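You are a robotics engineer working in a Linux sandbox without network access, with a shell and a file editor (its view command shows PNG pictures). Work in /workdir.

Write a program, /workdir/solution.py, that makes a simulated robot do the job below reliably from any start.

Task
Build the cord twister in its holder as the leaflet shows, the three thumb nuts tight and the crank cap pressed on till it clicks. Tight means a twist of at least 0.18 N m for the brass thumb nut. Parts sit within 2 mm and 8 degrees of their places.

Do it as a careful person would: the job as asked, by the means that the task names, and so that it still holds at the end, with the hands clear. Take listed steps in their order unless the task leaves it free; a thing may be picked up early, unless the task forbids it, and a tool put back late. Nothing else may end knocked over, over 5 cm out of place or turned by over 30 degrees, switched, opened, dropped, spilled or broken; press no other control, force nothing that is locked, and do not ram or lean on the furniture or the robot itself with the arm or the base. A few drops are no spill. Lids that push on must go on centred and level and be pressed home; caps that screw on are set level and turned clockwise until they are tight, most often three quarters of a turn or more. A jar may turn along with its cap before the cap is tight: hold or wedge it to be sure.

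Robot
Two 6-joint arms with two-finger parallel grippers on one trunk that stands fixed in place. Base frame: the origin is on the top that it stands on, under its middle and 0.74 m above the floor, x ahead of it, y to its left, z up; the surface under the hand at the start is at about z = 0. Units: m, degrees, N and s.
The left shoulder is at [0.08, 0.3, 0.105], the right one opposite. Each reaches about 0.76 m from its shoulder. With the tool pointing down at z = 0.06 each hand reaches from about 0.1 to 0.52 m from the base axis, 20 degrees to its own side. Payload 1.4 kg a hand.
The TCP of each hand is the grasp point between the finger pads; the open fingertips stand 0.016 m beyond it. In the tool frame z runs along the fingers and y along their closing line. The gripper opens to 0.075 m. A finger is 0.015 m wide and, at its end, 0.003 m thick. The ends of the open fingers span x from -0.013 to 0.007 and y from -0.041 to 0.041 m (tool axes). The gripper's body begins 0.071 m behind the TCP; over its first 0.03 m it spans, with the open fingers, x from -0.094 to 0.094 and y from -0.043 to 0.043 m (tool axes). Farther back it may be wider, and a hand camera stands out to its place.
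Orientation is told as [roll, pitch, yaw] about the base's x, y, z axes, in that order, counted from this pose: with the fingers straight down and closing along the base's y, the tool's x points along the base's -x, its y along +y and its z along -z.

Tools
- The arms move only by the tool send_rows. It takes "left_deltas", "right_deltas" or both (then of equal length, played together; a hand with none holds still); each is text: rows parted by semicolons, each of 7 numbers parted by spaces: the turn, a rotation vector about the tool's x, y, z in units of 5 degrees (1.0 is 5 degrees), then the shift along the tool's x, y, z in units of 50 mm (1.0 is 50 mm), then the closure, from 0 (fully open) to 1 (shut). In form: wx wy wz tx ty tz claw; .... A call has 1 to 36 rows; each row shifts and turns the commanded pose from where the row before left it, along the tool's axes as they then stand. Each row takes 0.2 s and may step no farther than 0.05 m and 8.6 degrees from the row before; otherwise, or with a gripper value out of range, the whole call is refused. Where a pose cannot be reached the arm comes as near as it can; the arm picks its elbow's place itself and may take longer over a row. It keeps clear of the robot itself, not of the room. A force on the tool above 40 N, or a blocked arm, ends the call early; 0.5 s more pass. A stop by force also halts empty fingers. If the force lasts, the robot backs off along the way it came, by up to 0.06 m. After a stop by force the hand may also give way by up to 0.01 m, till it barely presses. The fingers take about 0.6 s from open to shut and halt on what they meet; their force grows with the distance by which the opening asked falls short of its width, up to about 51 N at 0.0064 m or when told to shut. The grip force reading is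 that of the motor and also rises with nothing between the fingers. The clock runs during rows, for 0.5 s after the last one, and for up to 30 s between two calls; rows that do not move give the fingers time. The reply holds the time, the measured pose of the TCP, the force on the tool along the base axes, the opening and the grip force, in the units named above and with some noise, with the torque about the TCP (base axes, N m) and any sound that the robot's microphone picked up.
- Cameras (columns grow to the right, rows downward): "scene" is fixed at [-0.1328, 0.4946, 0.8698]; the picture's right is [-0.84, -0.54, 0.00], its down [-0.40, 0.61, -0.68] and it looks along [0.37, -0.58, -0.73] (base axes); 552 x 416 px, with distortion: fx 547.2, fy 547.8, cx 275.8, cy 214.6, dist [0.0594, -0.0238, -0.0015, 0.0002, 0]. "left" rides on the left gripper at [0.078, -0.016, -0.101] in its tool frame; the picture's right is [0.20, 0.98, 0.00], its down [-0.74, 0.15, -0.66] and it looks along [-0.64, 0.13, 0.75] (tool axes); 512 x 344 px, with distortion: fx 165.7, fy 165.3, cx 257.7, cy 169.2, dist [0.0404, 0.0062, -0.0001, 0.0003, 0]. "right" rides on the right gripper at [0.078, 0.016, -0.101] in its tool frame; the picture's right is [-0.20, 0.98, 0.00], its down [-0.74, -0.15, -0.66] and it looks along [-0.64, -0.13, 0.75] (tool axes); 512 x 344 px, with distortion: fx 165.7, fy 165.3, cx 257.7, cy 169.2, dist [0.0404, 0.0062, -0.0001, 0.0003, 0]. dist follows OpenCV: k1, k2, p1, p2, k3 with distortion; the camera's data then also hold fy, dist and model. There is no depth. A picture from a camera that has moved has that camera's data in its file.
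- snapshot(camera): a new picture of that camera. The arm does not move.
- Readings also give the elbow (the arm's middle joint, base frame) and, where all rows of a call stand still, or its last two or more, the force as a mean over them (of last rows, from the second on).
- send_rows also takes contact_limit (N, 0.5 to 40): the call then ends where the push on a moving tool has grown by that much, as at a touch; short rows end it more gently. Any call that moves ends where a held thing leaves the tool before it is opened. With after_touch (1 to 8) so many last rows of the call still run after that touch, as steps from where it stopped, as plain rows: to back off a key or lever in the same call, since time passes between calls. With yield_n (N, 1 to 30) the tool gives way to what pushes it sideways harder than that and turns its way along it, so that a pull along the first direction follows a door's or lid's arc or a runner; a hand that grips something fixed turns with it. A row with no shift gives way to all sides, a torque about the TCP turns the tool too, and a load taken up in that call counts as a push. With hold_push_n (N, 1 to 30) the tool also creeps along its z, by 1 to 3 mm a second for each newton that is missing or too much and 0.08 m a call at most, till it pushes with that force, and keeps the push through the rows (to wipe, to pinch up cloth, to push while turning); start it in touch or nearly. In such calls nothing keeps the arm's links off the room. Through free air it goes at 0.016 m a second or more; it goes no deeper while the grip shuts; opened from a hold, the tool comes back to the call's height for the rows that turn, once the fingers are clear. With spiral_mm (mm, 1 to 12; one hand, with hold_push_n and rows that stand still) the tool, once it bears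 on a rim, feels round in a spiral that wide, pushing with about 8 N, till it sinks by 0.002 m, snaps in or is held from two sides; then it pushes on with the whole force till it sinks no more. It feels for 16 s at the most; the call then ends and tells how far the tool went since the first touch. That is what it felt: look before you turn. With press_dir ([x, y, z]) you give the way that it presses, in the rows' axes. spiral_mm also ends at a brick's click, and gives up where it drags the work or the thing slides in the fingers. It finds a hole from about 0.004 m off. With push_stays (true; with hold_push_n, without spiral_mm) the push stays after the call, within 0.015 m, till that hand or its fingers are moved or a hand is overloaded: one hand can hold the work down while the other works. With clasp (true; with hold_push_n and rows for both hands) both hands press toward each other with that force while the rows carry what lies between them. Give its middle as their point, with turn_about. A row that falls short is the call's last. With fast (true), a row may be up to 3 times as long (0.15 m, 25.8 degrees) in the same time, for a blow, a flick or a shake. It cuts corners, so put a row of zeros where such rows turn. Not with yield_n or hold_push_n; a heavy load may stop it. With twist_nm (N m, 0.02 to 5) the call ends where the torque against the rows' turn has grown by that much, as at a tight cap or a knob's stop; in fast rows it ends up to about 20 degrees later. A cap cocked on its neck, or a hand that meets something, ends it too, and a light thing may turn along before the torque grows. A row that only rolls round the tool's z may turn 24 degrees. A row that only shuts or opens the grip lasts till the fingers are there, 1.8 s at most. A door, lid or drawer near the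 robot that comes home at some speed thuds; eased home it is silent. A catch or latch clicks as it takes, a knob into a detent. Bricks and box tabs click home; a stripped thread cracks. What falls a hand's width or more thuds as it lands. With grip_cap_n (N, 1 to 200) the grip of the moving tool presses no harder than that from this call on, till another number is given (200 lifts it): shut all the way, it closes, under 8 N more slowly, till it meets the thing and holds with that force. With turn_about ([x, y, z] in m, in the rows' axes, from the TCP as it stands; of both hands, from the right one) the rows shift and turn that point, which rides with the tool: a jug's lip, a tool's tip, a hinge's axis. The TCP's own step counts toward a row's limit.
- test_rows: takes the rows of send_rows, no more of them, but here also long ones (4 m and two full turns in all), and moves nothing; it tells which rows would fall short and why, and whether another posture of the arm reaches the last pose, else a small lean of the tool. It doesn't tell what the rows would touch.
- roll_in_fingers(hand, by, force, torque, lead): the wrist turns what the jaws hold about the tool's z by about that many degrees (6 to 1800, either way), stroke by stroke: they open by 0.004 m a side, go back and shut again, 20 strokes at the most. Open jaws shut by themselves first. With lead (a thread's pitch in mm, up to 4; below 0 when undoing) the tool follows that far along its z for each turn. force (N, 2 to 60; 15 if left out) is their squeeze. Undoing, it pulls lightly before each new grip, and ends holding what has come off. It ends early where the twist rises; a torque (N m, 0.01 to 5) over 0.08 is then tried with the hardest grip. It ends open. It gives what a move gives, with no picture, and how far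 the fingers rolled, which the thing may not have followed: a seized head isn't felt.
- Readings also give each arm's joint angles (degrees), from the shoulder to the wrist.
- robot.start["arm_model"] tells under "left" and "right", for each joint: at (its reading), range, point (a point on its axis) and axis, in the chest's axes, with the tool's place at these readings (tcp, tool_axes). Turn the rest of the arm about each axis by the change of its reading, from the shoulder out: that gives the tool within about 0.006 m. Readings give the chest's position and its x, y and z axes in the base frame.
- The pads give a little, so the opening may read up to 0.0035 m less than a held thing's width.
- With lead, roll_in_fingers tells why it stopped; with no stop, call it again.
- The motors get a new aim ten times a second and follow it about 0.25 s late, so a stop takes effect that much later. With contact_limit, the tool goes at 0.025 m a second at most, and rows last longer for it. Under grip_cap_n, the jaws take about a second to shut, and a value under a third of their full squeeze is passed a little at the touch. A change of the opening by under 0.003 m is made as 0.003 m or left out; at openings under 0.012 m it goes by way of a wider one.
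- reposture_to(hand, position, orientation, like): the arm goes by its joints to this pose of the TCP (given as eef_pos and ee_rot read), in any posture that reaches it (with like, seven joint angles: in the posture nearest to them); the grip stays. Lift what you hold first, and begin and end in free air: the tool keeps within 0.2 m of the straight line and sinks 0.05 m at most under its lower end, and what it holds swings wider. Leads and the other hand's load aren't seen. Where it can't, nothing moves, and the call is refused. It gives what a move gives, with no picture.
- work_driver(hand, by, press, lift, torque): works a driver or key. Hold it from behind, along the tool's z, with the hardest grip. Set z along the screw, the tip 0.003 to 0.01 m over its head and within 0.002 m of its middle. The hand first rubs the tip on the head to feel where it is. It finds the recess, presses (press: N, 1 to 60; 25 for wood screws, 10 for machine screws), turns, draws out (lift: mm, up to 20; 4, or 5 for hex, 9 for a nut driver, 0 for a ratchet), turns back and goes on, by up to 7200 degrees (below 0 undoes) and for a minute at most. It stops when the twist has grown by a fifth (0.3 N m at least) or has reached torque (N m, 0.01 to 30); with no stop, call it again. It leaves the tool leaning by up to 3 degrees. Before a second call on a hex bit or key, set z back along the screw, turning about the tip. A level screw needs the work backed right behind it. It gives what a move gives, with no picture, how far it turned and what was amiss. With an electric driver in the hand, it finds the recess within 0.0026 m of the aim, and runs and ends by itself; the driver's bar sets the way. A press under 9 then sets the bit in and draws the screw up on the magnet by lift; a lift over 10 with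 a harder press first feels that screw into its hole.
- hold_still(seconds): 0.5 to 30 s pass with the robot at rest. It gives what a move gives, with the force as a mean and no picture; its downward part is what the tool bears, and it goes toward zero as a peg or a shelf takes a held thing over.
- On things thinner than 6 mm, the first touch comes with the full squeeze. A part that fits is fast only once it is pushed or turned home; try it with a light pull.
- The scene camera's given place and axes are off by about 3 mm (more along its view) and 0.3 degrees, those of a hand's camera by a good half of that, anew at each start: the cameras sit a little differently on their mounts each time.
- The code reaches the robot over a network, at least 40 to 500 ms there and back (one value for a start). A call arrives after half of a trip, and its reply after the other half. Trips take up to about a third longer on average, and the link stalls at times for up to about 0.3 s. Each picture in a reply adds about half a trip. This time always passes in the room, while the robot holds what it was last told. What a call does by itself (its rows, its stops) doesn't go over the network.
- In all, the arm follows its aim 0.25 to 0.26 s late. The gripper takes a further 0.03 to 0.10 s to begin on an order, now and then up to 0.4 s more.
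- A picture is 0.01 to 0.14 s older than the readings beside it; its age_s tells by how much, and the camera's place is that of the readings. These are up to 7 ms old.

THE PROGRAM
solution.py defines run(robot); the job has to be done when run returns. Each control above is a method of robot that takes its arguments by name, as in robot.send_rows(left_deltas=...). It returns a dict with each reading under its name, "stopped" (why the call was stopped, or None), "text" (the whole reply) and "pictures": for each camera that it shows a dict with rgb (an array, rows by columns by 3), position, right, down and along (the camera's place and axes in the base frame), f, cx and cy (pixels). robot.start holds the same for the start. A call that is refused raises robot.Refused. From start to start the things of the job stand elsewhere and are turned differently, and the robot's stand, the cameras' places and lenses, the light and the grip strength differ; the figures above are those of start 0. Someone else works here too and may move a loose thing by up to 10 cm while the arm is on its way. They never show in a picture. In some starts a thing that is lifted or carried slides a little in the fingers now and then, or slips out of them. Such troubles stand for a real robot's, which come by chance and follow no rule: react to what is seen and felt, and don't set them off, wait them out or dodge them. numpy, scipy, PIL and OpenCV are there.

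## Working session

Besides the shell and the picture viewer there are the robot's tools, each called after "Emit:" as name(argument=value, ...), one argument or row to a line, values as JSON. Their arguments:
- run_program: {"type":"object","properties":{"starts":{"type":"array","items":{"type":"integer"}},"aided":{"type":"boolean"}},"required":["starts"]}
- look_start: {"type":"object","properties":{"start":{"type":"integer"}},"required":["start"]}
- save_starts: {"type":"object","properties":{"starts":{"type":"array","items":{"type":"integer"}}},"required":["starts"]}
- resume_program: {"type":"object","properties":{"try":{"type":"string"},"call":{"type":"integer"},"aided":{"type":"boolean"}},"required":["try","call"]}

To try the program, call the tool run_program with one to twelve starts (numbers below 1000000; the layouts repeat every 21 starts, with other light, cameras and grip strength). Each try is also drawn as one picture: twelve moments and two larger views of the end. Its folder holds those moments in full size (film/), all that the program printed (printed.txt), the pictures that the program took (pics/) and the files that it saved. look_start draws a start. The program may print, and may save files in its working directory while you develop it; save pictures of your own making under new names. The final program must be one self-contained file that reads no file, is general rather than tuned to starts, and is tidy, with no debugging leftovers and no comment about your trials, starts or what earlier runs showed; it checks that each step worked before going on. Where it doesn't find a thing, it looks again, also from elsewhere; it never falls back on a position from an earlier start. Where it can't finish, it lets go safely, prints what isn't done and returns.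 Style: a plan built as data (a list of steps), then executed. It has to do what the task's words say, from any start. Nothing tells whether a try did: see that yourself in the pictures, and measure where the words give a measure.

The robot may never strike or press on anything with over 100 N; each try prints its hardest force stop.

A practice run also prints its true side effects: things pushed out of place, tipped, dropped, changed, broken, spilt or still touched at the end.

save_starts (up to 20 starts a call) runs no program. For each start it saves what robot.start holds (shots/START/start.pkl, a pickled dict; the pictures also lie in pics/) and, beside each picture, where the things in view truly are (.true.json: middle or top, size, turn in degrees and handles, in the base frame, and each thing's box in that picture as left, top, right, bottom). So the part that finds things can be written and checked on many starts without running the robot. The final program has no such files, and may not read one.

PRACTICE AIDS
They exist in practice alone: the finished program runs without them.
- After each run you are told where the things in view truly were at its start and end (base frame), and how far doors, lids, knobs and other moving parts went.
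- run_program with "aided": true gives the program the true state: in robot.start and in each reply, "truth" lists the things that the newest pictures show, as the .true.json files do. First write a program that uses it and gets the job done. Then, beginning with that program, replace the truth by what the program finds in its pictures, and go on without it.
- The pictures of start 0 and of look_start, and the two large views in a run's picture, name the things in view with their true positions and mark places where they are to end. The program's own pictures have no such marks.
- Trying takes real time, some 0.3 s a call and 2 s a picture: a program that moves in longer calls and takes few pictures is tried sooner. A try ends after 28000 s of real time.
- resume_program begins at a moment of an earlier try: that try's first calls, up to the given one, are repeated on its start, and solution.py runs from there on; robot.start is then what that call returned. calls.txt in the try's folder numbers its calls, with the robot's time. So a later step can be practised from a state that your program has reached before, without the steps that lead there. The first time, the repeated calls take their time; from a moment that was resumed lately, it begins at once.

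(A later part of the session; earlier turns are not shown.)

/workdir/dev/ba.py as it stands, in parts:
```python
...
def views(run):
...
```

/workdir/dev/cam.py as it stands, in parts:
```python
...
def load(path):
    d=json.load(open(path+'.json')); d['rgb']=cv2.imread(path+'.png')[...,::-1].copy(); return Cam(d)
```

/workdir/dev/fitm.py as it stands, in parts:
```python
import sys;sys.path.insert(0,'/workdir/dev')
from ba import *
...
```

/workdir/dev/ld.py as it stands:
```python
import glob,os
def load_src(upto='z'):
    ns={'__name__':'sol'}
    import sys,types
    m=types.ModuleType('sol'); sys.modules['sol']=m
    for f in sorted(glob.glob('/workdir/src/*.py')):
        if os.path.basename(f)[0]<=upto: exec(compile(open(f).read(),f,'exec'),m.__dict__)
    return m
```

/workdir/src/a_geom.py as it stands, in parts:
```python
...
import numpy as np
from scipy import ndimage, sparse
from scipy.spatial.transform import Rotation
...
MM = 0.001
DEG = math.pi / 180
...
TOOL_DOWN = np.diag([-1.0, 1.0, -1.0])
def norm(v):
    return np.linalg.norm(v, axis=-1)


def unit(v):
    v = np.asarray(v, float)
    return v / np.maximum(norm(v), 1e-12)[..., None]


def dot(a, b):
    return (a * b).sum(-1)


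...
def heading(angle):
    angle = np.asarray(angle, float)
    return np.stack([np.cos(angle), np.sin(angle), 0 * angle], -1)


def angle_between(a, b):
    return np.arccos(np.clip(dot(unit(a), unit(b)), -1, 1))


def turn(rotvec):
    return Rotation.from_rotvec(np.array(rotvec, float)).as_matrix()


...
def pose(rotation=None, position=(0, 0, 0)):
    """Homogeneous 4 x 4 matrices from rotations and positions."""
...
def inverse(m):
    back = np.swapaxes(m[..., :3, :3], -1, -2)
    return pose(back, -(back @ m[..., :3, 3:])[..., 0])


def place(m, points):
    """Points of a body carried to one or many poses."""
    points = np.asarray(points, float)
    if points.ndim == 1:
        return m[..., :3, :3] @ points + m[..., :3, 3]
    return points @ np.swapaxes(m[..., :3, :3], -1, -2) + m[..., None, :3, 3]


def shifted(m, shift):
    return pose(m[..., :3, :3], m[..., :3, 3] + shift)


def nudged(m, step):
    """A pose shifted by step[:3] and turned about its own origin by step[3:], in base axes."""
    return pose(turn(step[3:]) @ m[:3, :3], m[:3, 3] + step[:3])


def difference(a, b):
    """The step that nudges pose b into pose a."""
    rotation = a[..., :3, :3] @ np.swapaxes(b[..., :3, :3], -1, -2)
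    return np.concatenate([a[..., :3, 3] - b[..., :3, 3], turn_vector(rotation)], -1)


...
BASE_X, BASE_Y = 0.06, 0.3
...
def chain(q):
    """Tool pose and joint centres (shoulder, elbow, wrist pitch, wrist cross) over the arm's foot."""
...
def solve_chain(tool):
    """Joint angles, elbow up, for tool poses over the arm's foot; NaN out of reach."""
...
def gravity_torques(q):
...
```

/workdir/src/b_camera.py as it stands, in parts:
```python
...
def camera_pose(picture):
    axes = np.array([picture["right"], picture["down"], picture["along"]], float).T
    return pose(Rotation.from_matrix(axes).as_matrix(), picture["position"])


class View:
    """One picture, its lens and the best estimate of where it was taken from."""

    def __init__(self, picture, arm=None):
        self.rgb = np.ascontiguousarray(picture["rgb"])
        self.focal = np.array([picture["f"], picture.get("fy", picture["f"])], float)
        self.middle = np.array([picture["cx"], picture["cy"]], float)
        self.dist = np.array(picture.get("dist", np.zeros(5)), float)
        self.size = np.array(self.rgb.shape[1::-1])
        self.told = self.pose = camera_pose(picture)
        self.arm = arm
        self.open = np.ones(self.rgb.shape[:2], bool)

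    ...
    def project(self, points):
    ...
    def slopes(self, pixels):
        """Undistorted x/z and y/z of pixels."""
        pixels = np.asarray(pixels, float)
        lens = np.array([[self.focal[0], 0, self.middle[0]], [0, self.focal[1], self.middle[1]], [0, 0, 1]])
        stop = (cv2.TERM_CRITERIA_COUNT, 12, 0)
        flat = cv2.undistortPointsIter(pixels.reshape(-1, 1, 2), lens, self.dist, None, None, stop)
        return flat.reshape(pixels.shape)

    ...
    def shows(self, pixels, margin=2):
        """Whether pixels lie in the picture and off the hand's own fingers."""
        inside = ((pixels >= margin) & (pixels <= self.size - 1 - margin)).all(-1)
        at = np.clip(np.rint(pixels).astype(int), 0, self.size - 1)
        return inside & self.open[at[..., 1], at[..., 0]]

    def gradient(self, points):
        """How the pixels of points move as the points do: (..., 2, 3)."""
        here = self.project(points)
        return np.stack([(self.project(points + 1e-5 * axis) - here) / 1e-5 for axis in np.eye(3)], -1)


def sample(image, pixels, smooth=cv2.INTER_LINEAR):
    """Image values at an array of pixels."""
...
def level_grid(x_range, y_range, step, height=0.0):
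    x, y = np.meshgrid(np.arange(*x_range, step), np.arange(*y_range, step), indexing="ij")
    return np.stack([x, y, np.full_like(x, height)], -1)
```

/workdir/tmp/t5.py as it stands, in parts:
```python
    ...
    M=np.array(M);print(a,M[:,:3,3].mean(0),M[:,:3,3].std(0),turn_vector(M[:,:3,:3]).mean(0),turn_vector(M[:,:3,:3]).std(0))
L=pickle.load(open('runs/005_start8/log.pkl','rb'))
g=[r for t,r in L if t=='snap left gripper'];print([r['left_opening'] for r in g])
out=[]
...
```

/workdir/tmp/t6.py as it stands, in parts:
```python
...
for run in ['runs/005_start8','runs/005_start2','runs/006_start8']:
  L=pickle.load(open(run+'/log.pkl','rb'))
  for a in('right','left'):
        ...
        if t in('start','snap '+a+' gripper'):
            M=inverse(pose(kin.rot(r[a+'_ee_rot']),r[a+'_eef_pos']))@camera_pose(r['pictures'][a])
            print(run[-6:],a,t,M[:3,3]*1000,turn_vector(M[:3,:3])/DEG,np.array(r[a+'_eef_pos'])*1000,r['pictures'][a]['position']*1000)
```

```bash
cd /workdir; cat > src/c_calib.py <<'E'


# ---------------------------------------------------------------- where an arm truly is

class Body:
    """Turns an arm's readings into true poses and back.

    The errors are joint offsets, a shifted and tilted foot, a shifted camera mount and joints that
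    bend under gravity. All are fitted from the pictures at each start.
    """

    SPREAD = np.concatenate([np.array([1, 1.5, 1.5, 4, 3, 4]) * DEG, [15 * MM] * 3, [1.5 * DEG] * 3,
                             [1.2 * MM] * 3, [0.15 * DEG] * 3, np.array([0.01, 0.03, 0.08, 0.3, 0.8, 1]) * DEG])

    def __init__(self, side, start):
        self.side = side
        self.sign = 1 if side == "right" else -1
        self.foot = np.array([BASE_X, -self.sign * BASE_Y, 0.0])
        ranges = np.radians(np.array(start["arm_model"][side]["range"])[[0, 1, 3, 4, 5, 6]])
        ranges[4] -= math.pi / 2
        self.limits = np.sort(ranges * np.array([self.sign, 1, 1, 1, -self.sign, -self.sign])[:, None])
        self.told_mount = inverse(self.read_pose(start)) @ camera_pose(start["pictures"][side])
        self.errors = np.zeros(len(self.SPREAD))

    def read_pose(self, reply):
        angles = Rotation.from_euler("xyz", reply[self.side + "_ee_rot"], degrees=True)
        return pose(angles.as_matrix() @ TOOL_DOWN, reply[self.side + "_eef_pos"])

    def told_pose(self, q):
        return shifted(chain(q)[0], self.foot)

    def told_joints(self, tool):
        return solve_chain(shifted(tool, -self.foot))

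    def parts(self, q, errors=None):
        e = self.errors if errors is None else errors
        bend = e[:6] + e[18:24] * gravity_torques(q)
        return pose(turn(e[9:12]), self.foot + e[6:9]), bend, nudged(self.told_mount, e[12:18])

    @property
    def mount(self):
        return nudged(self.told_mount, self.errors[12:18])

    def true_chain(self, q):
        foot, bend, _ = self.parts(q)
        tool, centres = chain(q + bend)
        return foot @ tool, place(foot, centres)

    def true_pose(self, q):
        return self.true_chain(q)[0]

    def camera(self, q, errors=None):
        foot, bend, mount = self.parts(q, errors)
        return foot @ chain(q + bend)[0] @ mount

    def joints(self, tool):
        """The readings at which the tool truly has the given poses; NaN out of reach."""
        q = solve_chain(inverse(self.parts(np.zeros(6))[0]) @ tool)
        return q - self.parts(q - self.errors[:6])[1]

    def slack(self, q):
        """How far joints are from their nearest limit; negative beyond it or out of reach."""
        room = np.minimum(q - self.limits[:, 0], self.limits[:, 1] - q).min(-1)
        return np.nan_to_num(room, nan=-1.0)


def feature_tracks(views):
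    """Corners seen in three or more views: rows of (view, point), their pixels, and the points."""
    finder = cv2.SIFT_create(900, contrastThreshold=0.015, enable_precise_upscale=True)
    found = []
    for view in views:
        keys, codes = finder.detectAndCompute(cv2.cvtColor(view.rgb, cv2.COLOR_RGB2GRAY), view.open.astype(np.uint8))
        small = [i for i, key in enumerate(keys) if key.size < 12]
        pixels = np.array([keys[i].pt for i in small]).reshape(-1, 2)
        codes = np.sqrt(codes[small] / codes[small].sum(1, keepdims=True)) if len(small) > 20 else None
        found.append((pixels, codes))
    first = np.cumsum([0] + [len(pixels) for pixels, _ in found])
    rays = [view.rays(pixels) if len(pixels) else np.zeros((0, 3)) for view, (pixels, _) in zip(views, found)]
    links = [np.zeros((0, 2), int)]
    for i, (a, (a_pixels, a_codes)) in enumerate(zip(views, found)):
        for j, (b, (b_pixels, b_codes)) in enumerate(zip(views[:i], found)):
            if a_codes is None or b_codes is None:
                continue
            unlike = 1 - a_codes @ b_codes.T
            nearest = unlike.argmin(1)
            two = np.partition(unlike, 1, axis=1)[:, :2]
            plane = unit(np.cross(b.eye - a.eye, rays[i]))
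            pairs = np.flatnonzero((two[:, 0] < 0.62 * two[:, 1]) & (unlike.argmin(0)[nearest] == np.arange(len(two)))
                                   & (np.abs(dot(plane, rays[j][nearest])) < 0.22))
            if len(pairs) < 13:
                continue
            _, agree = cv2.findEssentialMat(a.slopes(a_pixels[pairs]), b.slopes(b_pixels[nearest[pairs]]),
                                            np.eye(3), cv2.RANSAC, 0.999, 0.006)
            if agree is not None and agree.sum() >= 11:
                pairs = pairs[agree[:, 0] > 0]
                links.append(np.stack([first[i] + pairs, first[j] + nearest[pairs]], 1))
    links = np.concatenate(links)
    graph = sparse.coo_matrix((np.ones(len(links)), links.T), shape=(first[-1],) * 2)
    group = sparse.csgraph.connected_components(graph, directed=False)[1]
    owner = np.repeat(np.arange(len(views)), np.diff(first))
    all_rays, all_pixels = np.concatenate(rays), np.concatenate([pixels for pixels, _ in found])
    eyes = np.array([view.eye for view in views])
    rows, points = [], []
    for label in np.flatnonzero(np.bincount(group) >= 3):
        members = np.flatnonzero(group == label)
        point, firmness = meeting_point(eyes[owner[members]], all_rays[members])
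        sight = point - eyes[owner[members]]
        if (len(set(owner[members])) == len(members) and firmness > 0.004 and norm(sight).min() > 0.05
                and angle_between(sight, all_rays[members]).max() < 0.2):
            rows += [(owner[m], len(points), m) for m in members]
            points.append(point)
    rows = np.array(rows, int).reshape(-1, 3)
    return rows[:, :2], all_pixels[rows[:, 2]], np.array(points).reshape(-1, 3)


def meeting_point(eyes, rays):
    across = np.eye(3) - rays[:, :, None] * rays[:, None, :]
    total = across.sum(0)
    point = np.linalg.solve(total + 1e-9 * np.eye(3), np.einsum("nij,nj->i", across, eyes))
    return point, np.linalg.eigvalsh(total)[0] / len(rays)


class Survey:
    """Bundle adjustment of both arms' errors from features shared by the pictures and from known edges."""

    PLAY = np.array([0.4 * MM] * 3 + [0.08 * DEG] * 3)
    SCENE_SPREAD = np.array([3 * MM] * 3 + [0.3 * DEG] * 3)

    def __init__(self, bodies, views):
        self.bodies, self.views = bodies, views
        self.rows, self.pixels, self.points = feature_tracks(views)
        self.extra = np.zeros((len(views), 6))

    def pose_views(self):
        """Sets the views' poses from the unknowns; gives how the poses move with them."""
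        count = len(Body.SPREAD)
        link = np.zeros((len(self.views), 6, count * len(self.bodies) + self.extra.size))
        link[:, :, -self.extra.size:] = np.eye(self.extra.size).reshape(-1, 6, self.extra.size)
        for i, view in enumerate(self.views):
            view.pose = nudged(view.told, self.extra[i])
        for b, body in enumerate(self.bodies):
            own = [i for i, view in enumerate(self.views) if view.arm is body]
            q = np.array([self.views[i].q for i in own])
            poses = body.camera(q)
            for k, step in enumerate(np.eye(count) * 1e-5):
                link[own, :, b * count + k] = difference(body.camera(q, body.errors + step), poses) / 1e-5
            for i, camera in zip(own, poses):
                self.views[i].pose = nudged(camera, self.extra[i])
        return link.reshape(self.extra.size, -1)

    def adjust(self, tolerances, edge_terms=None):
        """One Gauss-Newton step for each outlier tolerance (pixels)."""
        size = self.extra.size
        spread = np.concatenate([Body.SPREAD] * len(self.bodies)
                                + [self.PLAY if view.arm else self.SCENE_SPREAD for view in self.views])
        which, point = self.rows.T
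        for tolerance in tolerances:
            link = self.pose_views()
            miss, slope = np.zeros((len(which), 2)), np.zeros((len(which), 2, 3))
            for i, view in enumerate(self.views):
                own = which == i
                miss[own] = self.pixels[own] - view.project(self.points[point[own]])
                slope[own] = view.gradient(self.points[point[own]])
            weight = 1 / (0.5 * np.sqrt(1 + dot(miss, miss) / tolerance ** 2))
            miss, slope = miss * weight[:, None], slope * weight[:, None, None]
            sight = self.points[point] - np.array([view.eye for view in self.views])[which]
            on_view = np.concatenate([-slope, np.cross(slope, sight[:, None])], 2)
            by_view = sparse.bsr_matrix((on_view, which, np.arange(len(which) + 1)), shape=(miss.size, size))
            by_point = sparse.bsr_matrix((slope, point, np.arange(len(which) + 1)), shape=(miss.size, self.points.size))
            blocks = np.tile(np.eye(3) * 100.0, (len(self.points), 1, 1))
            np.add.at(blocks, point, slope.transpose(0, 2, 1) @ slope)
            loose = sparse.bsr_matrix((np.linalg.inv(blocks), np.arange(len(blocks)), np.arange(len(blocks) + 1)))
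            mixed, pull = by_view.T @ by_point, by_point.T @ miss.ravel()
            firm = (by_view.T @ by_view - mixed @ loose @ mixed.T).toarray()
            push = by_view.T @ miss.ravel() - mixed @ (loose @ pull)
            for i, view in enumerate(self.views if edge_terms else []):
                rows, misses = edge_terms(view, tolerance)
                firm[6 * i:6 * i + 6, 6 * i:6 * i + 6] += rows.T @ rows
                push[6 * i:6 * i + 6] += rows.T @ misses
            now = np.concatenate([body.errors for body in self.bodies] + [self.extra.ravel()])
            step = np.linalg.solve(link.T @ firm @ link + np.diag(spread ** -2), link.T @ push - now / spread ** 2)
            for body, change in zip(self.bodies, step[:-size].reshape(len(self.bodies), -1)):
                body.errors = body.errors + change
            self.extra += step[-size:].reshape(-1, 6)
            self.points += (loose @ (pull - mixed.T @ (link @ step))).reshape(-1, 3)
        self.pose_views()
E
sed -i 's/^from scipy import ndimage, sparse/import scipy.sparse.csgraph\nfrom scipy import ndimage, sparse/' src/a_geom.py
cat > dev/off.py <<'E'
import sys,pickle,time;sys.path.insert(0,'/workdir/dev')
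import ld;sol=ld.load_src();from sol import *
np.set_printoptions(precision=2,suppress=True,linewidth=200)
def views005(run):
    L=pickle.load(open(run+'/log.pkl','rb')); s=L[0][1]; B={a:Body(a,s) for a in('right','left')}; V=[]
    for t,r in L:
        if t.startswith('snap'):
            a=t.split()[1]; v=View(r['pictures'][a],B.get(a)); v.tag=t; v.truth=r.get('truth'); v.name=a
            if v.arm: v.q=v.arm.told_joints(v.told@inverse(v.arm.told_mount)); v.opening=r[a+'_opening']
            V.append(v)
    for a in B:
        st=np.array([v.rgb.mean(2) for v in V if v.name==a]); m=(np.percentile(st,15,axis=0)<75)&(np.percentile(st,70,axis=0)<125); m[:130]=0
        m=cv2.dilate(m.astype(np.uint8),np.ones((9,9),np.uint8))==0
        for v in V:
            if v.name==a: v.open=m
    return s,B,V
def ortho(v,xr,yr,z,res):
    P=level_grid(xr,yr,res,z)[::-1,::-1]; uv=v.project(P)
    return sample(v.rgb,uv,cv2.INTER_CUBIC),v.shows(uv)
def gridded(im,xr,yr,res,step,x0=0,y0=0):
    im=np.ascontiguousarray(im[...,::-1]).astype(np.uint8); H,W=im.shape[:2]
    for x in np.arange(np.ceil(xr[0]/step),xr[1]/step)*step:
        r=int(round(H-1-(x-xr[0])/res)); cv2.putText(im,'%d'%round(x*1000),(0,r+4),0,0.4,(0,0,255),1)
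        for y in np.arange(np.ceil(yr[0]/step),yr[1]/step)*step:
            c=int(round(W-1-(y-yr[0])/res)); cv2.circle(im,(c,r),1,(255,0,0),-1); cv2.putText(im,'%d'%round(y*1000),(c-12,10),0,0.4,(0,0,255),1)
    return im
E
cat > tmp/t7.py <<'E'
import sys;sys.path.insert(0,'dev')
from off import *
s,B,V=views005('runs/005_start8'); V=[v for v in V if 'gripper' not in v.tag][:-1]
t=time.time();S=Survey(list(B.values()),V);print(time.time()-t,len(S.points))
S.adjust([8,6,4,3,2,1.5,1,.7,.6,.5,.5]);print(time.time()-t)
for b in B.values(): print(b.errors/np.r_[[DEG]*6,[MM]*3,[DEG]*3,[MM]*3,[DEG]*9])
print(S.extra.std(0)/[MM,MM,MM,DEG,DEG,DEG],S.extra[-1]/[MM,MM,MM,DEG,DEG,DEG])
P=S.points; m=(np.hypot(P[:,0]-.348,P[:,1]+.055)<.06);print(np.sort(P[m,2])*1000)
pickle.dump(V,open('tmp/V8.pkl','wb'))
out=[]
for z in(0.06,0.01):
    xr,yr=(0.2,0.46),(-0.155,0.045);A=[]
    for v in V:
        if v.arm and norm(v.eye-[.348,-.055,.06])<0.23:
            im,ok=ortho(v,xr,yr,z,0.0003);im=im.astype(np.float32);im[~ok]=np.nan;A.append(im)
    out.append(gridded(np.nan_to_num(np.nanmedian(A,0)),xr,yr,0.0003,0.02))
cv2.imwrite('tmp/a.png',np.hstack(out))
E
python3 tmp/t7.py
```

```text
18.859795331954956 1096
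19.512227535247803
[ 0.24  0.06  0.02  2.53 -1.75  2.82 13.36  3.32 -3.15 -0.09 -0.65  0.54  4.37  2.88 -4.12 -0.12  0.08 -0.08  0.    0.04  0.03  0.51  1.38  0.4 ]
[-0.02  0.15 -0.04 -0.89  0.38  0.81  1.56 -0.57 -4.7  -0.08 -1.12 -0.05 -0.6   1.46 -2.06 -0.12 -0.25 -0.05  0.    0.06  0.03  0.27  0.83 -0.08]
[0.26 0.29 0.14 0.03 0.04 0.08] [-0.59 -0.07  0.23 -0.    0.18 -0.04]
[-140.73    6.67   13.5    15.99   44.95   54.52   55.08   55.13   55.65   56.17   56.32   56.35   56.6    56.62   56.74   56.79   57.27   57.29   57.52   57.8    57.91   58.02   58.2    58.29
   58.42   58.42   58.43   58.51   58.62   58.68   58.83   58.93   58.95   59.37   59.62   59.74   59.74   59.81   60.37   60.4    60.54   60.91   60.93   62.1    62.72   66.12   70.74  168.72
  171.57  181.79  194.14]
```

View /workdir/tmp/a.png

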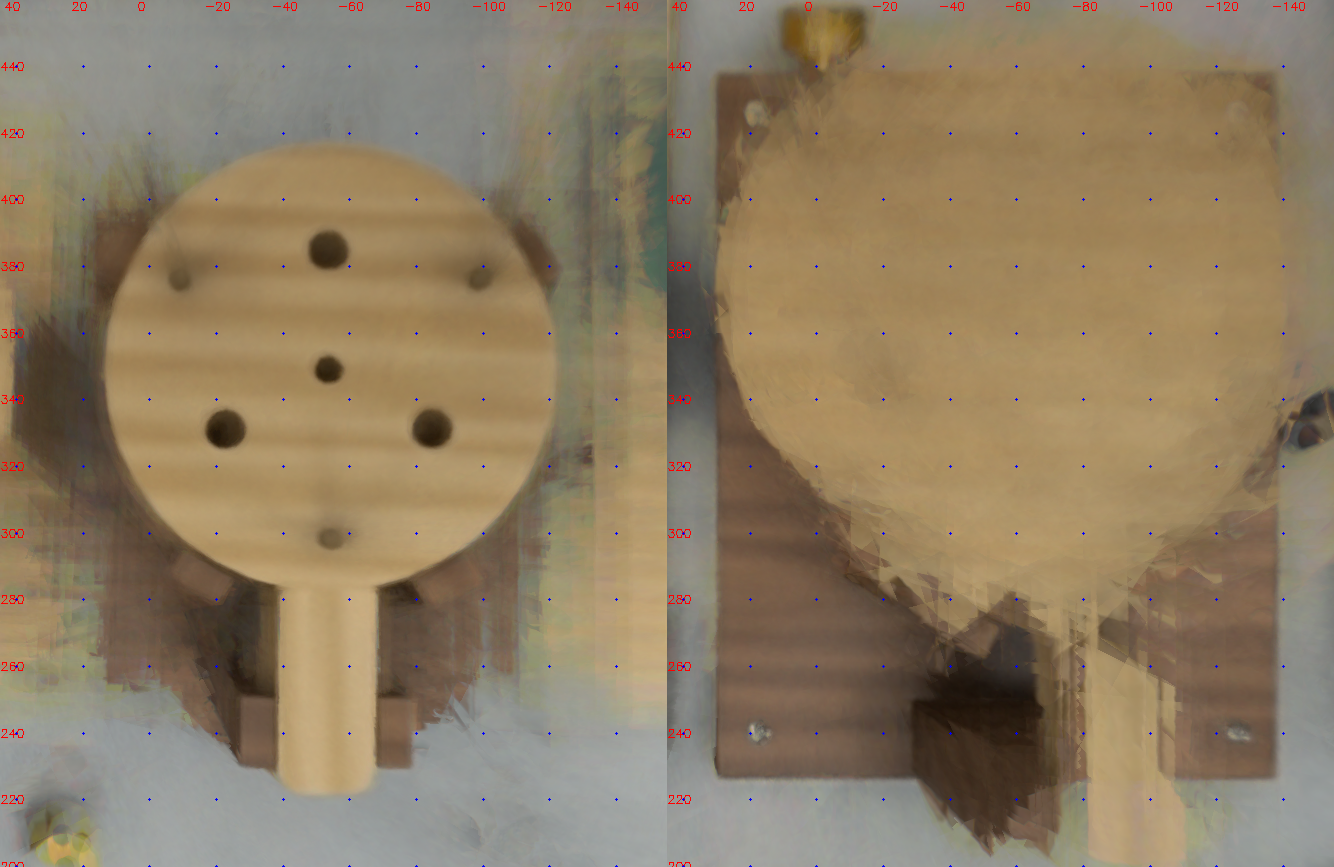

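```bash
cd /workdir; cat >> src/b_camera.py <<'E'


def find_edges(view, points, tangents, reach, contrast=None):
    """Looks for the nearest strong edge across each model edge point.

    Gives the pixel normals (to the right of the tangent in the picture), the offsets along them and the
    edges' strengths. With contrast, an RGB direction, only edges that change that way count.
    """
    pixels = view.project(points)
    along = unit(view.project(points + 1e-4 * tangents) - pixels)
    normals = np.stack([-along[:, 1], along[:, 0]], 1)
    steps = np.arange(-2 * math.ceil(reach) - 4, 2 * math.ceil(reach) + 5) * 0.5
    line = pixels[:, None] + steps[:, None] * normals[:, None]
    profile = sum(sample(view.image, line + side * along[:, None]) for side in (-0.8, 0, 0.8)) / 3
    change = profile[:, 4:] - profile[:, :-4] + profile[:, 3:-1] - profile[:, 1:-3]
    strength = norm(change) if contrast is None else np.maximum(dot(change, np.asarray(contrast)[..., None, :]), 0)
    steps = steps[2:-2]
    peaks = (strength[:, 1:-1] >= strength[:, :-2]) & (strength[:, 1:-1] > strength[:, 2:])
    best = 1 + (peaks * np.sqrt(strength[:, 1:-1]) * np.exp(-0.5 * (steps[1:-1] / reach) ** 2)).argmax(1)
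    rows = np.arange(len(points))
    before, top, after = (strength[rows, best + k] for k in (-1, 0, 1))
    offsets = steps[best] + 0.25 * np.clip((before - after) / np.minimum(before - 2 * top + after, -1e-6), -1, 1)
    usable = peaks[rows, best - 1] & view.shows(pixels + offsets[:, None] * normals) & view.shows(pixels)
    return normals, offsets, top * usable


def edge_equations(view, points, tangents, tolerance, contrast=None):
    """Weighted equations rows @ (shift of each point) = misses that put model edges on the picture's."""
    normals, offsets, strength = find_edges(view, points, tangents, max(1.5, 2.5 * tolerance), contrast)
    weight = np.clip((strength - 6) / 25, 0, 1) / (1 + (offsets / tolerance / 1.5) ** 2) / 0.5
    return np.einsum("na,nab->nb", normals, view.gradient(points)) * weight[:, None], offsets * weight


def circle(radius, count, middle=(0, 0, 0)):
    """Points and counter-clockwise tangents of a level circle."""
    angles = (np.arange(count) + 0.5) * 2 * math.pi / count
    return np.asarray(middle) + radius * heading(angles), heading(angles + math.pi / 2)


def polyline(corners, spacing):
    """Points and tangents along straight pieces."""
    points, tangents = [], []
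    for a, b in zip(np.asarray(corners, float), np.asarray(corners, float)[1:]):
        count = max(1, round(norm(b - a) / spacing))
        points.append(a + (np.arange(count)[:, None] + 0.5) / count * (b - a))
        tangents.append(np.tile(unit(b - a), (count, 1)))
    return np.concatenate(points), np.concatenate(tangents)


def joined(pieces):
    return tuple(np.concatenate(column) for column in zip(*pieces))
E
python3 - <<'E'
import re
s=open('/workdir/src/b_camera.py').read()
s=s.replace('''    @property
    def eye(self):''','''    @property
    def image(self):
        if View.newest[0] is not self:
            View.newest = self, self.rgb.astype(np.float32)
        return View.newest[1]

    @property
    def eye(self):''').replace('''taken from."""
''','''taken from."""

    newest = None, None
''')
open('/workdir/src/b_camera.py','w').write(s)
E
cat > tmp/t8.py <<'E'
import sys;sys.path.insert(0,'dev')
from off import *
L=pickle.load(open('runs/005_start8/log.pkl','rb'));s=L[0][1]
g=[r for t,r in L if t=='snap left gripper']
v=View(g[3]['pictures']['left']); v.pose=pose(turn([-0.5997,-0.48825,1.3037]),[0.078,-0.0161,-0.1011])
def ony(uv,y):
    r=v.rays(np.array(uv,float)); return (v.eye+r*(y-v.eye[1])/r[:,1:2])*1000
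print(ony([[301.5,150],[296,160],[294,200],[291,236],[315,190],[330,218],[342,243]],0.0373))
print(ony([[209.5,134.5],[210,137],[209,152],[200,195],[187,250],[190,172],[170,205],[159,220]],-0.0373))
def tri(a,b,d):
    ra,rb=v.rays(np.array([a,b],float)); p,_=meeting_point(np.array([v.eye-[0,d,0],v.eye]),np.array([ra,rb])); return p*1000
print(tri((301.5,150),(258.5,141),.0373),tri((208,134),(256.5,141),-.0373),tri((384,261),(307,255),.0373),tri((342,243),(265,234),.0373),tri((362,217),(296,212),.0373),tri((119,200),(209,212),-.0373),tri((190,152),(243,167),-.0373),tri((261,239),(173,230),.0373))
# side view with calibrated cams
V=pickle.load(open('tmp/V8.pkl','rb'));B={a:[v.arm for v in V if v.name==a][0] for a in('left','right')}
_,_,W=views005('runs/005_start8');W=[w for w in W if 'gripper' in w.tag]
out=[]
for i,ax in((2,0),(6,1)):
    r,l=W[i],W[i+1]; r.pose=B['right'].camera(r.q); T=B['left'].camera(l.q)@inverse(B['left'].told_mount)
    a,b=np.meshgrid(np.arange(-.12,.12,.0004),np.arange(-.23,.03,.0004))
    P=np.stack([a,0*a,b],-1) if ax==0 else np.stack([0*a+.005,a,b],-1)
    im=sample(r.rgb,r.project(place(T,P.reshape(-1,3))).reshape(a.shape+(2,)),cv2.INTER_CUBIC); im=np.ascontiguousarray((255*(im[...,::-1]/255.)**.5).astype(np.uint8))
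    for x in range(-120,120,20):
        for z in range(-220,30,20):
            p=(int((x+120)/.4),int((z+230)/.4));cv2.circle(im,p,1,(0,255,255),-1);cv2.putText(im,str(x),(p[0]-10,10),0,.4,(0,0,255));cv2.putText(im,str(z),(0,p[1]+4),0,.4,(0,0,255))
    out.append(im)
cv2.imwrite('tmp/a.png',np.hstack(out))
E
python3 tmp/t8.py
```

```text
[[  5.88  37.3   17.6 ]
 [ -6.62  37.3   19.34]
 [-26.7   37.3  -11.19]
 [-45.16  37.3  -33.84]
 [  5.29  37.3  -27.74]
 [  9.38  37.3  -51.06]
 [ 10.92  37.3  -64.95]]
[[ 14.25 -37.3    2.62]
 [ 11.15 -37.3    4.46]
 [ -0.37 -37.3    1.8 ]
 [-18.4  -37.3  -25.19]
 [-34.5  -37.3  -55.58]
 [ 18.22 -37.3  -40.91]
 [ 22.37 -37.3  -63.47]
 [ 24.95 -37.3  -71.16]]
[ 7.74 -1.   15.63] [ 9.49 -2.97 11.96] [  7.26  20.67 -69.71] [  9.02   1.53 -63.88] [ 10.86  18.09 -49.95] [  9.42 -24.84 -55.5 ] [  3.14 -10.61  -9.96] [  7.45 -37.27 -65.32]
```

View /workdir/tmp/a.png

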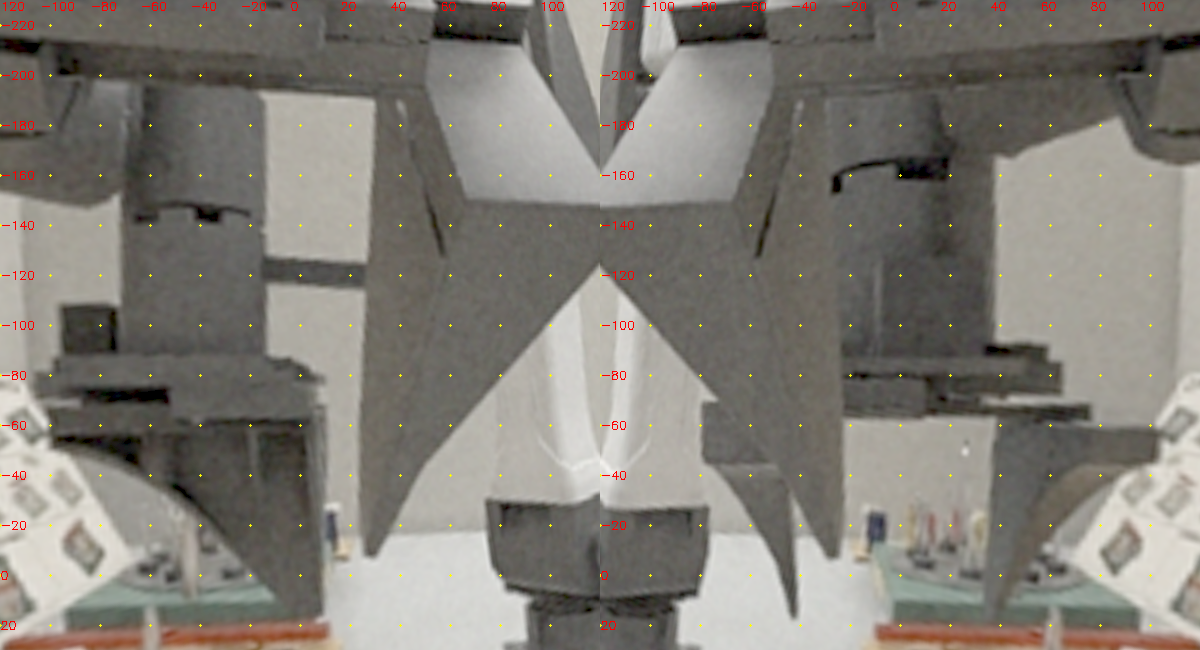

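```bash
cd /workdir; cat > tmp/t9.py <<'E'
import sys;sys.path.insert(0,'dev')
from off import *
from scipy.optimize import least_squares
NOM={'right':pose(turn([-0.51518,-0.63271,1.68977]),[0.0775,0.016,-0.1013]),'left':pose(turn([-0.5997,-0.48825,1.3037]),[0.0777,-0.016,-0.1011])}
G=[]
for i in range(20):
    s=pickle.load(open(f'shots/{i}/start.pkl','rb'))
    for a in NOM: G.append((a,[(View(s['pictures'][a]),0.075)],i))
for st in(2,5,8,23,26,29):
    L=pickle.load(open(f'runs/005_start{st}/log.pkl','rb'))
    for a in NOM:
        R=[r for t,r in L if t=='snap '+a+' ']; p=dict(R[0]['pictures'][a]); p['rgb']=np.mean([r['pictures'][a]['rgb'] for r in R],0).astype(np.uint8)
        l=[(View(p),0.075)]
        if a=='left': l+=[(View(r['pictures'][a]),r['left_opening']) for t,r in L if t=='snap left gripper' and r['left_opening']<.01]
        G.append((a,l,st))
def outline(x,w,only=None):
    B=np.array([[x[0],0,12],[x[1],0,-8],[x[2],0,-28]])*MM; F=np.array([[x[9],x[3],13],[x[9],x[4],2],[x[10],x[5],-10],[x[10],x[6],-22],[x[11],x[7],-34],[x[11],x[8],-46]])*MM
    out=[]
    for sg in(1,-1):
        for C,d in((B,1),(F,-1)):
            if w<.01 and d==1: continue
            for a,b in zip(C,C[1:]):
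                P=a+np.linspace(.1,.9,6)[:,None]*(b-a); P=(P+[0,w/2,0])*[1,sg,1]; out.append((P,np.tile(unit(b-a)*[1,sg,1]*sg*d,(6,1))))
    return joined(out)
x=np.array([-7,-20,-35,3,5,8,12,16,21,7,7,7.]); E=np.zeros((len(G),6))
for it,tol in enumerate([2.5,2,1.5,1,.7,.5,.4,.4]):
    obs=[]
    for g,(a,l,_) in enumerate(G):
        for v,w in l:
            v.pose=nudged(NOM[a],E[g]); P,T=outline(x,w); n,o,st=find_edges(v,P,T,max(1.5,2.5*tol),np.ones(3)/1.7)
            J=np.einsum('na,nab->nb',n,v.gradient(P)); wt=np.clip((st-6)/25,0,1)/(1+(o/tol/1.5)**2)/.4
            Jx=np.stack([dot(J,outline(x+d,w)[0]-P) for d in np.eye(12)],1); A=np.zeros((len(P),12+E.size)); A[:,:12]=Jx; A[:,12+6*g:18+6*g]=np.c_[-J,np.cross(J,P-v.eye)]
            obs.append((A*wt[:,None],o*wt,o[wt>1]))
    A=np.vstack([o[0] for o in obs]);b=np.concatenate([o[1] for o in obs]); sp=np.r_[[5]*9,[1]*3,np.tile([1.2*MM]*3+[.12*DEG]*3,len(G))]
    d=np.linalg.solve(A.T@A+np.diag(sp**-2),A.T@b-np.r_[0*x[:9],x[9:]-7,E.ravel()]/sp**2)
    if it>1: x+=d[:12]
    E+=d[12:].reshape(-1,6); o=np.concatenate([o[2] for o in obs]); print(x,len(o)/len(b),o.std())
for a in NOM: e=E[[g[0]==a for g in G]]/[MM,MM,MM,DEG,DEG,DEG]; print(a,e.mean(0),e.std(0))
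for g,e in zip(G,E):
    if g[2] in(2,5,8): print(g[0],g[2],e/[MM,MM,MM,DEG,DEG,DEG])
E
python3 tmp/t9.py
```

```text
[ -7. -20. -35.   3.   5.   8.  12.  16.  21.   7.   7.   7.] 0.9522405660377359 1.8580757851099887
[ -7. -20. -35.   3.   5.   8.  12.  16.  21.   7.   7.   7.] 0.9703223270440252 1.0174782024722722
[ -7.62 -22.94 -35.7    2.08   3.94   6.23  10.77  14.61  19.52   7.68   7.38   8.41] 0.9549921383647799 0.9014605725047711
[ -8.39 -23.37 -36.19   1.77   3.82   5.84  10.21  14.85  19.81   8.05   7.91   8.37] 0.9638364779874213 0.3422643963745012
[ -8.55 -23.35 -36.32   1.73   3.81   5.72  10.06  14.92  19.87   8.08   8.05   8.34] 0.9597091194968553 0.22064064986983956
[ -8.53 -23.25 -36.32   1.71   3.8    5.68  10.01  14.91  19.86   8.08   8.06   8.31] 0.9563679245283019 0.20316597558475974
[ -8.45 -23.15 -36.31   1.68   3.77   5.66   9.96  14.88  19.83   8.07   8.05   8.28] 0.9492924528301887 0.1964137020909375
[ -8.4  -23.12 -36.29   1.67   3.76   5.64   9.93  14.86  19.82   8.08   8.06   8.28] 0.9483097484276729 0.19850836818415812
right [ 0.17 -0.21  1.02 -0.06  0.01  0.03] [1.67 1.13 1.81 0.05 0.04 0.03]
left [-0.36  0.66  1.02 -0.    0.02 -0.01] [1.21 0.84 1.62 0.06 0.05 0.03]
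right 2 [-1.4  -1.09  2.02 -0.12 -0.04  0.07]
left 2 [-1.23  0.71  2.62  0.    0.02 -0.01]
right 5 [ 0.07 -1.87  1.08 -0.02  0.    0.03]
left 5 [-0.39  1.26  1.84 -0.07  0.   -0.  ]
right 8 [ 0.11 -0.36  2.87 -0.08  0.07  0.02]
left 8 [-0.01  1.93 -0.1  -0.03 -0.09 -0.05]
right 2 [-1.43 -1.08  2.18 -0.1  -0.03  0.06]
left 2 [-1.61  0.67  3.63  0.    0.09 -0.05]
right 5 [ 0.06 -1.81  1.11 -0.01  0.03  0.04]
left 5 [-0.75  1.43  2.79 -0.11  0.1   0.07]
right 8 [ 4.18  2.75 -3.03 -0.17  0.07  0.04]
left 8 [-0.27  2.01  0.49 -0.04 -0.01 -0.01]
```

```bash
cd /workdir; ls -la . src dev tmp runs; wc -l src/* dev/*.py
```

```text
.:
total 44
drwxr-xr-x  9 agent agent 4096 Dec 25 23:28 .
drwxr-xr-x 22 root  root  4096 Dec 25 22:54 ..
drwxr-xr-x  3 agent agent 4096 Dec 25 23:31 dev
drwxr-xr-x  2 agent agent 4096 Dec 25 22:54 pics
drwxr-xr-x 14 agent agent 4096 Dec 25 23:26 runs
drwxr-xr-x 22 agent agent 4096 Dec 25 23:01 shots
-rw-r--r--  1 agent agent 1311 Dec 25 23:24 solution.py
drwxr-xr-x  2 agent agent 4096 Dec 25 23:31 src
drwxr-xr-x  3 agent agent 4096 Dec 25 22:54 start0
drwxr-xr-x  2 agent agent 4096 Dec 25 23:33 tmp

dev:
total 44
drwxr-xr-x 3 agent agent 4096 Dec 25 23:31 .
drwxr-xr-x 9 agent agent 4096 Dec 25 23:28 ..
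drwxr-xr-x 2 agent agent 4096 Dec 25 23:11 __pycache__
-rw-r--r-- 1 agent agent 4940 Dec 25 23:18 ba.py
-rw-r--r-- 1 agent agent 1317 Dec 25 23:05 cam.py
-rw-r--r-- 1 agent agent 1924 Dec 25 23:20 fitm.py
-rw-r--r-- 1 agent agent 3332 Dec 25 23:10 har.py
-rw-r--r-- 1 agent agent 2032 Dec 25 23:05 kin.py
-rw-r--r-- 1 agent agent  295 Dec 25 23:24 ld.py
-rw-r--r-- 1 agent agent 1516 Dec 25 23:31 off.py

runs:
total 56
drwxr-xr-x 14 agent agent 4096 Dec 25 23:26 .
drwxr-xr-x  9 agent agent 4096 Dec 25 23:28 ..
drwxr-xr-x  3 agent agent 4096 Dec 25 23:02 002_start20
drwxr-xr-x  4 agent agent 4096 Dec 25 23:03 003_start2
drwxr-xr-x  4 agent agent 4096 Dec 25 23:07 004_start2
drwxr-xr-x  4 agent agent 4096 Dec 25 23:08 004_start5
drwxr-xr-x  4 agent agent 4096 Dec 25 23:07 004_start8
drwxr-xr-x  4 agent agent 4096 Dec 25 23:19 005_start2
drwxr-xr-x  4 agent agent 4096 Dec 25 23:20 005_start23
drwxr-xr-x  4 agent agent 4096 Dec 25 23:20 005_start26
drwxr-xr-x  4 agent agent 4096 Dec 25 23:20 005_start29
drwxr-xr-x  4 agent agent 4096 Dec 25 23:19 005_start5
drwxr-xr-x  4 agent agent 4096 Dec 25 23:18 005_start8
drwxr-xr-x  4 agent agent 4096 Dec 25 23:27 006_start8

src:
total 36
drwxr-xr-x 2 agent agent 4096 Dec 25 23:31 .
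drwxr-xr-x 9 agent agent 4096 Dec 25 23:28 ..
-rw-r--r-- 1 agent agent 6353 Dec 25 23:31 a_geom.py
-rw-r--r-- 1 agent agent 6617 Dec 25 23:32 b_camera.py
-rw-r--r-- 1 agent agent 9930 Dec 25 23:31 c_calib.py

tmp:
total 60812
drwxr-xr-x 2 agent agent     4096 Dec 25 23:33 .
drwxr-xr-x 9 agent agent     4096 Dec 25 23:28 ..
-rw-r--r-- 1 agent agent 39537987 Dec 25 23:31 V8.pkl
-rw-r--r-- 1 agent agent   881121 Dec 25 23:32 a.png
-rw-r--r-- 1 agent agent      334 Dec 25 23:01 lst.py
-rw-r--r-- 1 agent agent      535 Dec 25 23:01 lst2.py
-rw-r--r-- 1 agent agent  3272215 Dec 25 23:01 m0.png
-rw-r--r-- 1 agent agent  3455366 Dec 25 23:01 m12.png
-rw-r--r-- 1 agent agent  3245041 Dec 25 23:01 m16.png
-rw-r--r-- 1 agent agent  3274148 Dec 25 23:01 m4.png
-rw-r--r-- 1 agent agent  3355331 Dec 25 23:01 m8.png
-rw-r--r-- 1 agent agent  5180754 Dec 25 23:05 o.png
-rw-r--r-- 1 agent agent      811 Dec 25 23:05 t1.py
-rw-r--r-- 1 agent agent      628 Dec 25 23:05 t2.py
-rw-r--r-- 1 agent agent     1258 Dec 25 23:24 t3.py
-rw-r--r-- 1 agent agent      929 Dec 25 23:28 t4.py
-rw-r--r-- 1 agent agent     1209 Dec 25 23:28 t5.py
-rw-r--r-- 1 agent agent      599 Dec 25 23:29 t6.py
-rw-r--r-- 1 agent agent      911 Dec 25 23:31 t7.py
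-rw-r--r-- 1 agent agent     1933 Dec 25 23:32 t8.py
-rw-r--r-- 1 agent agent     2495 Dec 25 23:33 t9.py
  190 src/a_geom.py
  140 src/b_camera.py
  186 src/c_calib.py
   82 dev/ba.py
   21 dev/cam.py
   36 dev/fitm.py
   59 dev/har.py
   45 dev/kin.py
    8 dev/ld.py
   26 dev/off.py
  793 total
```

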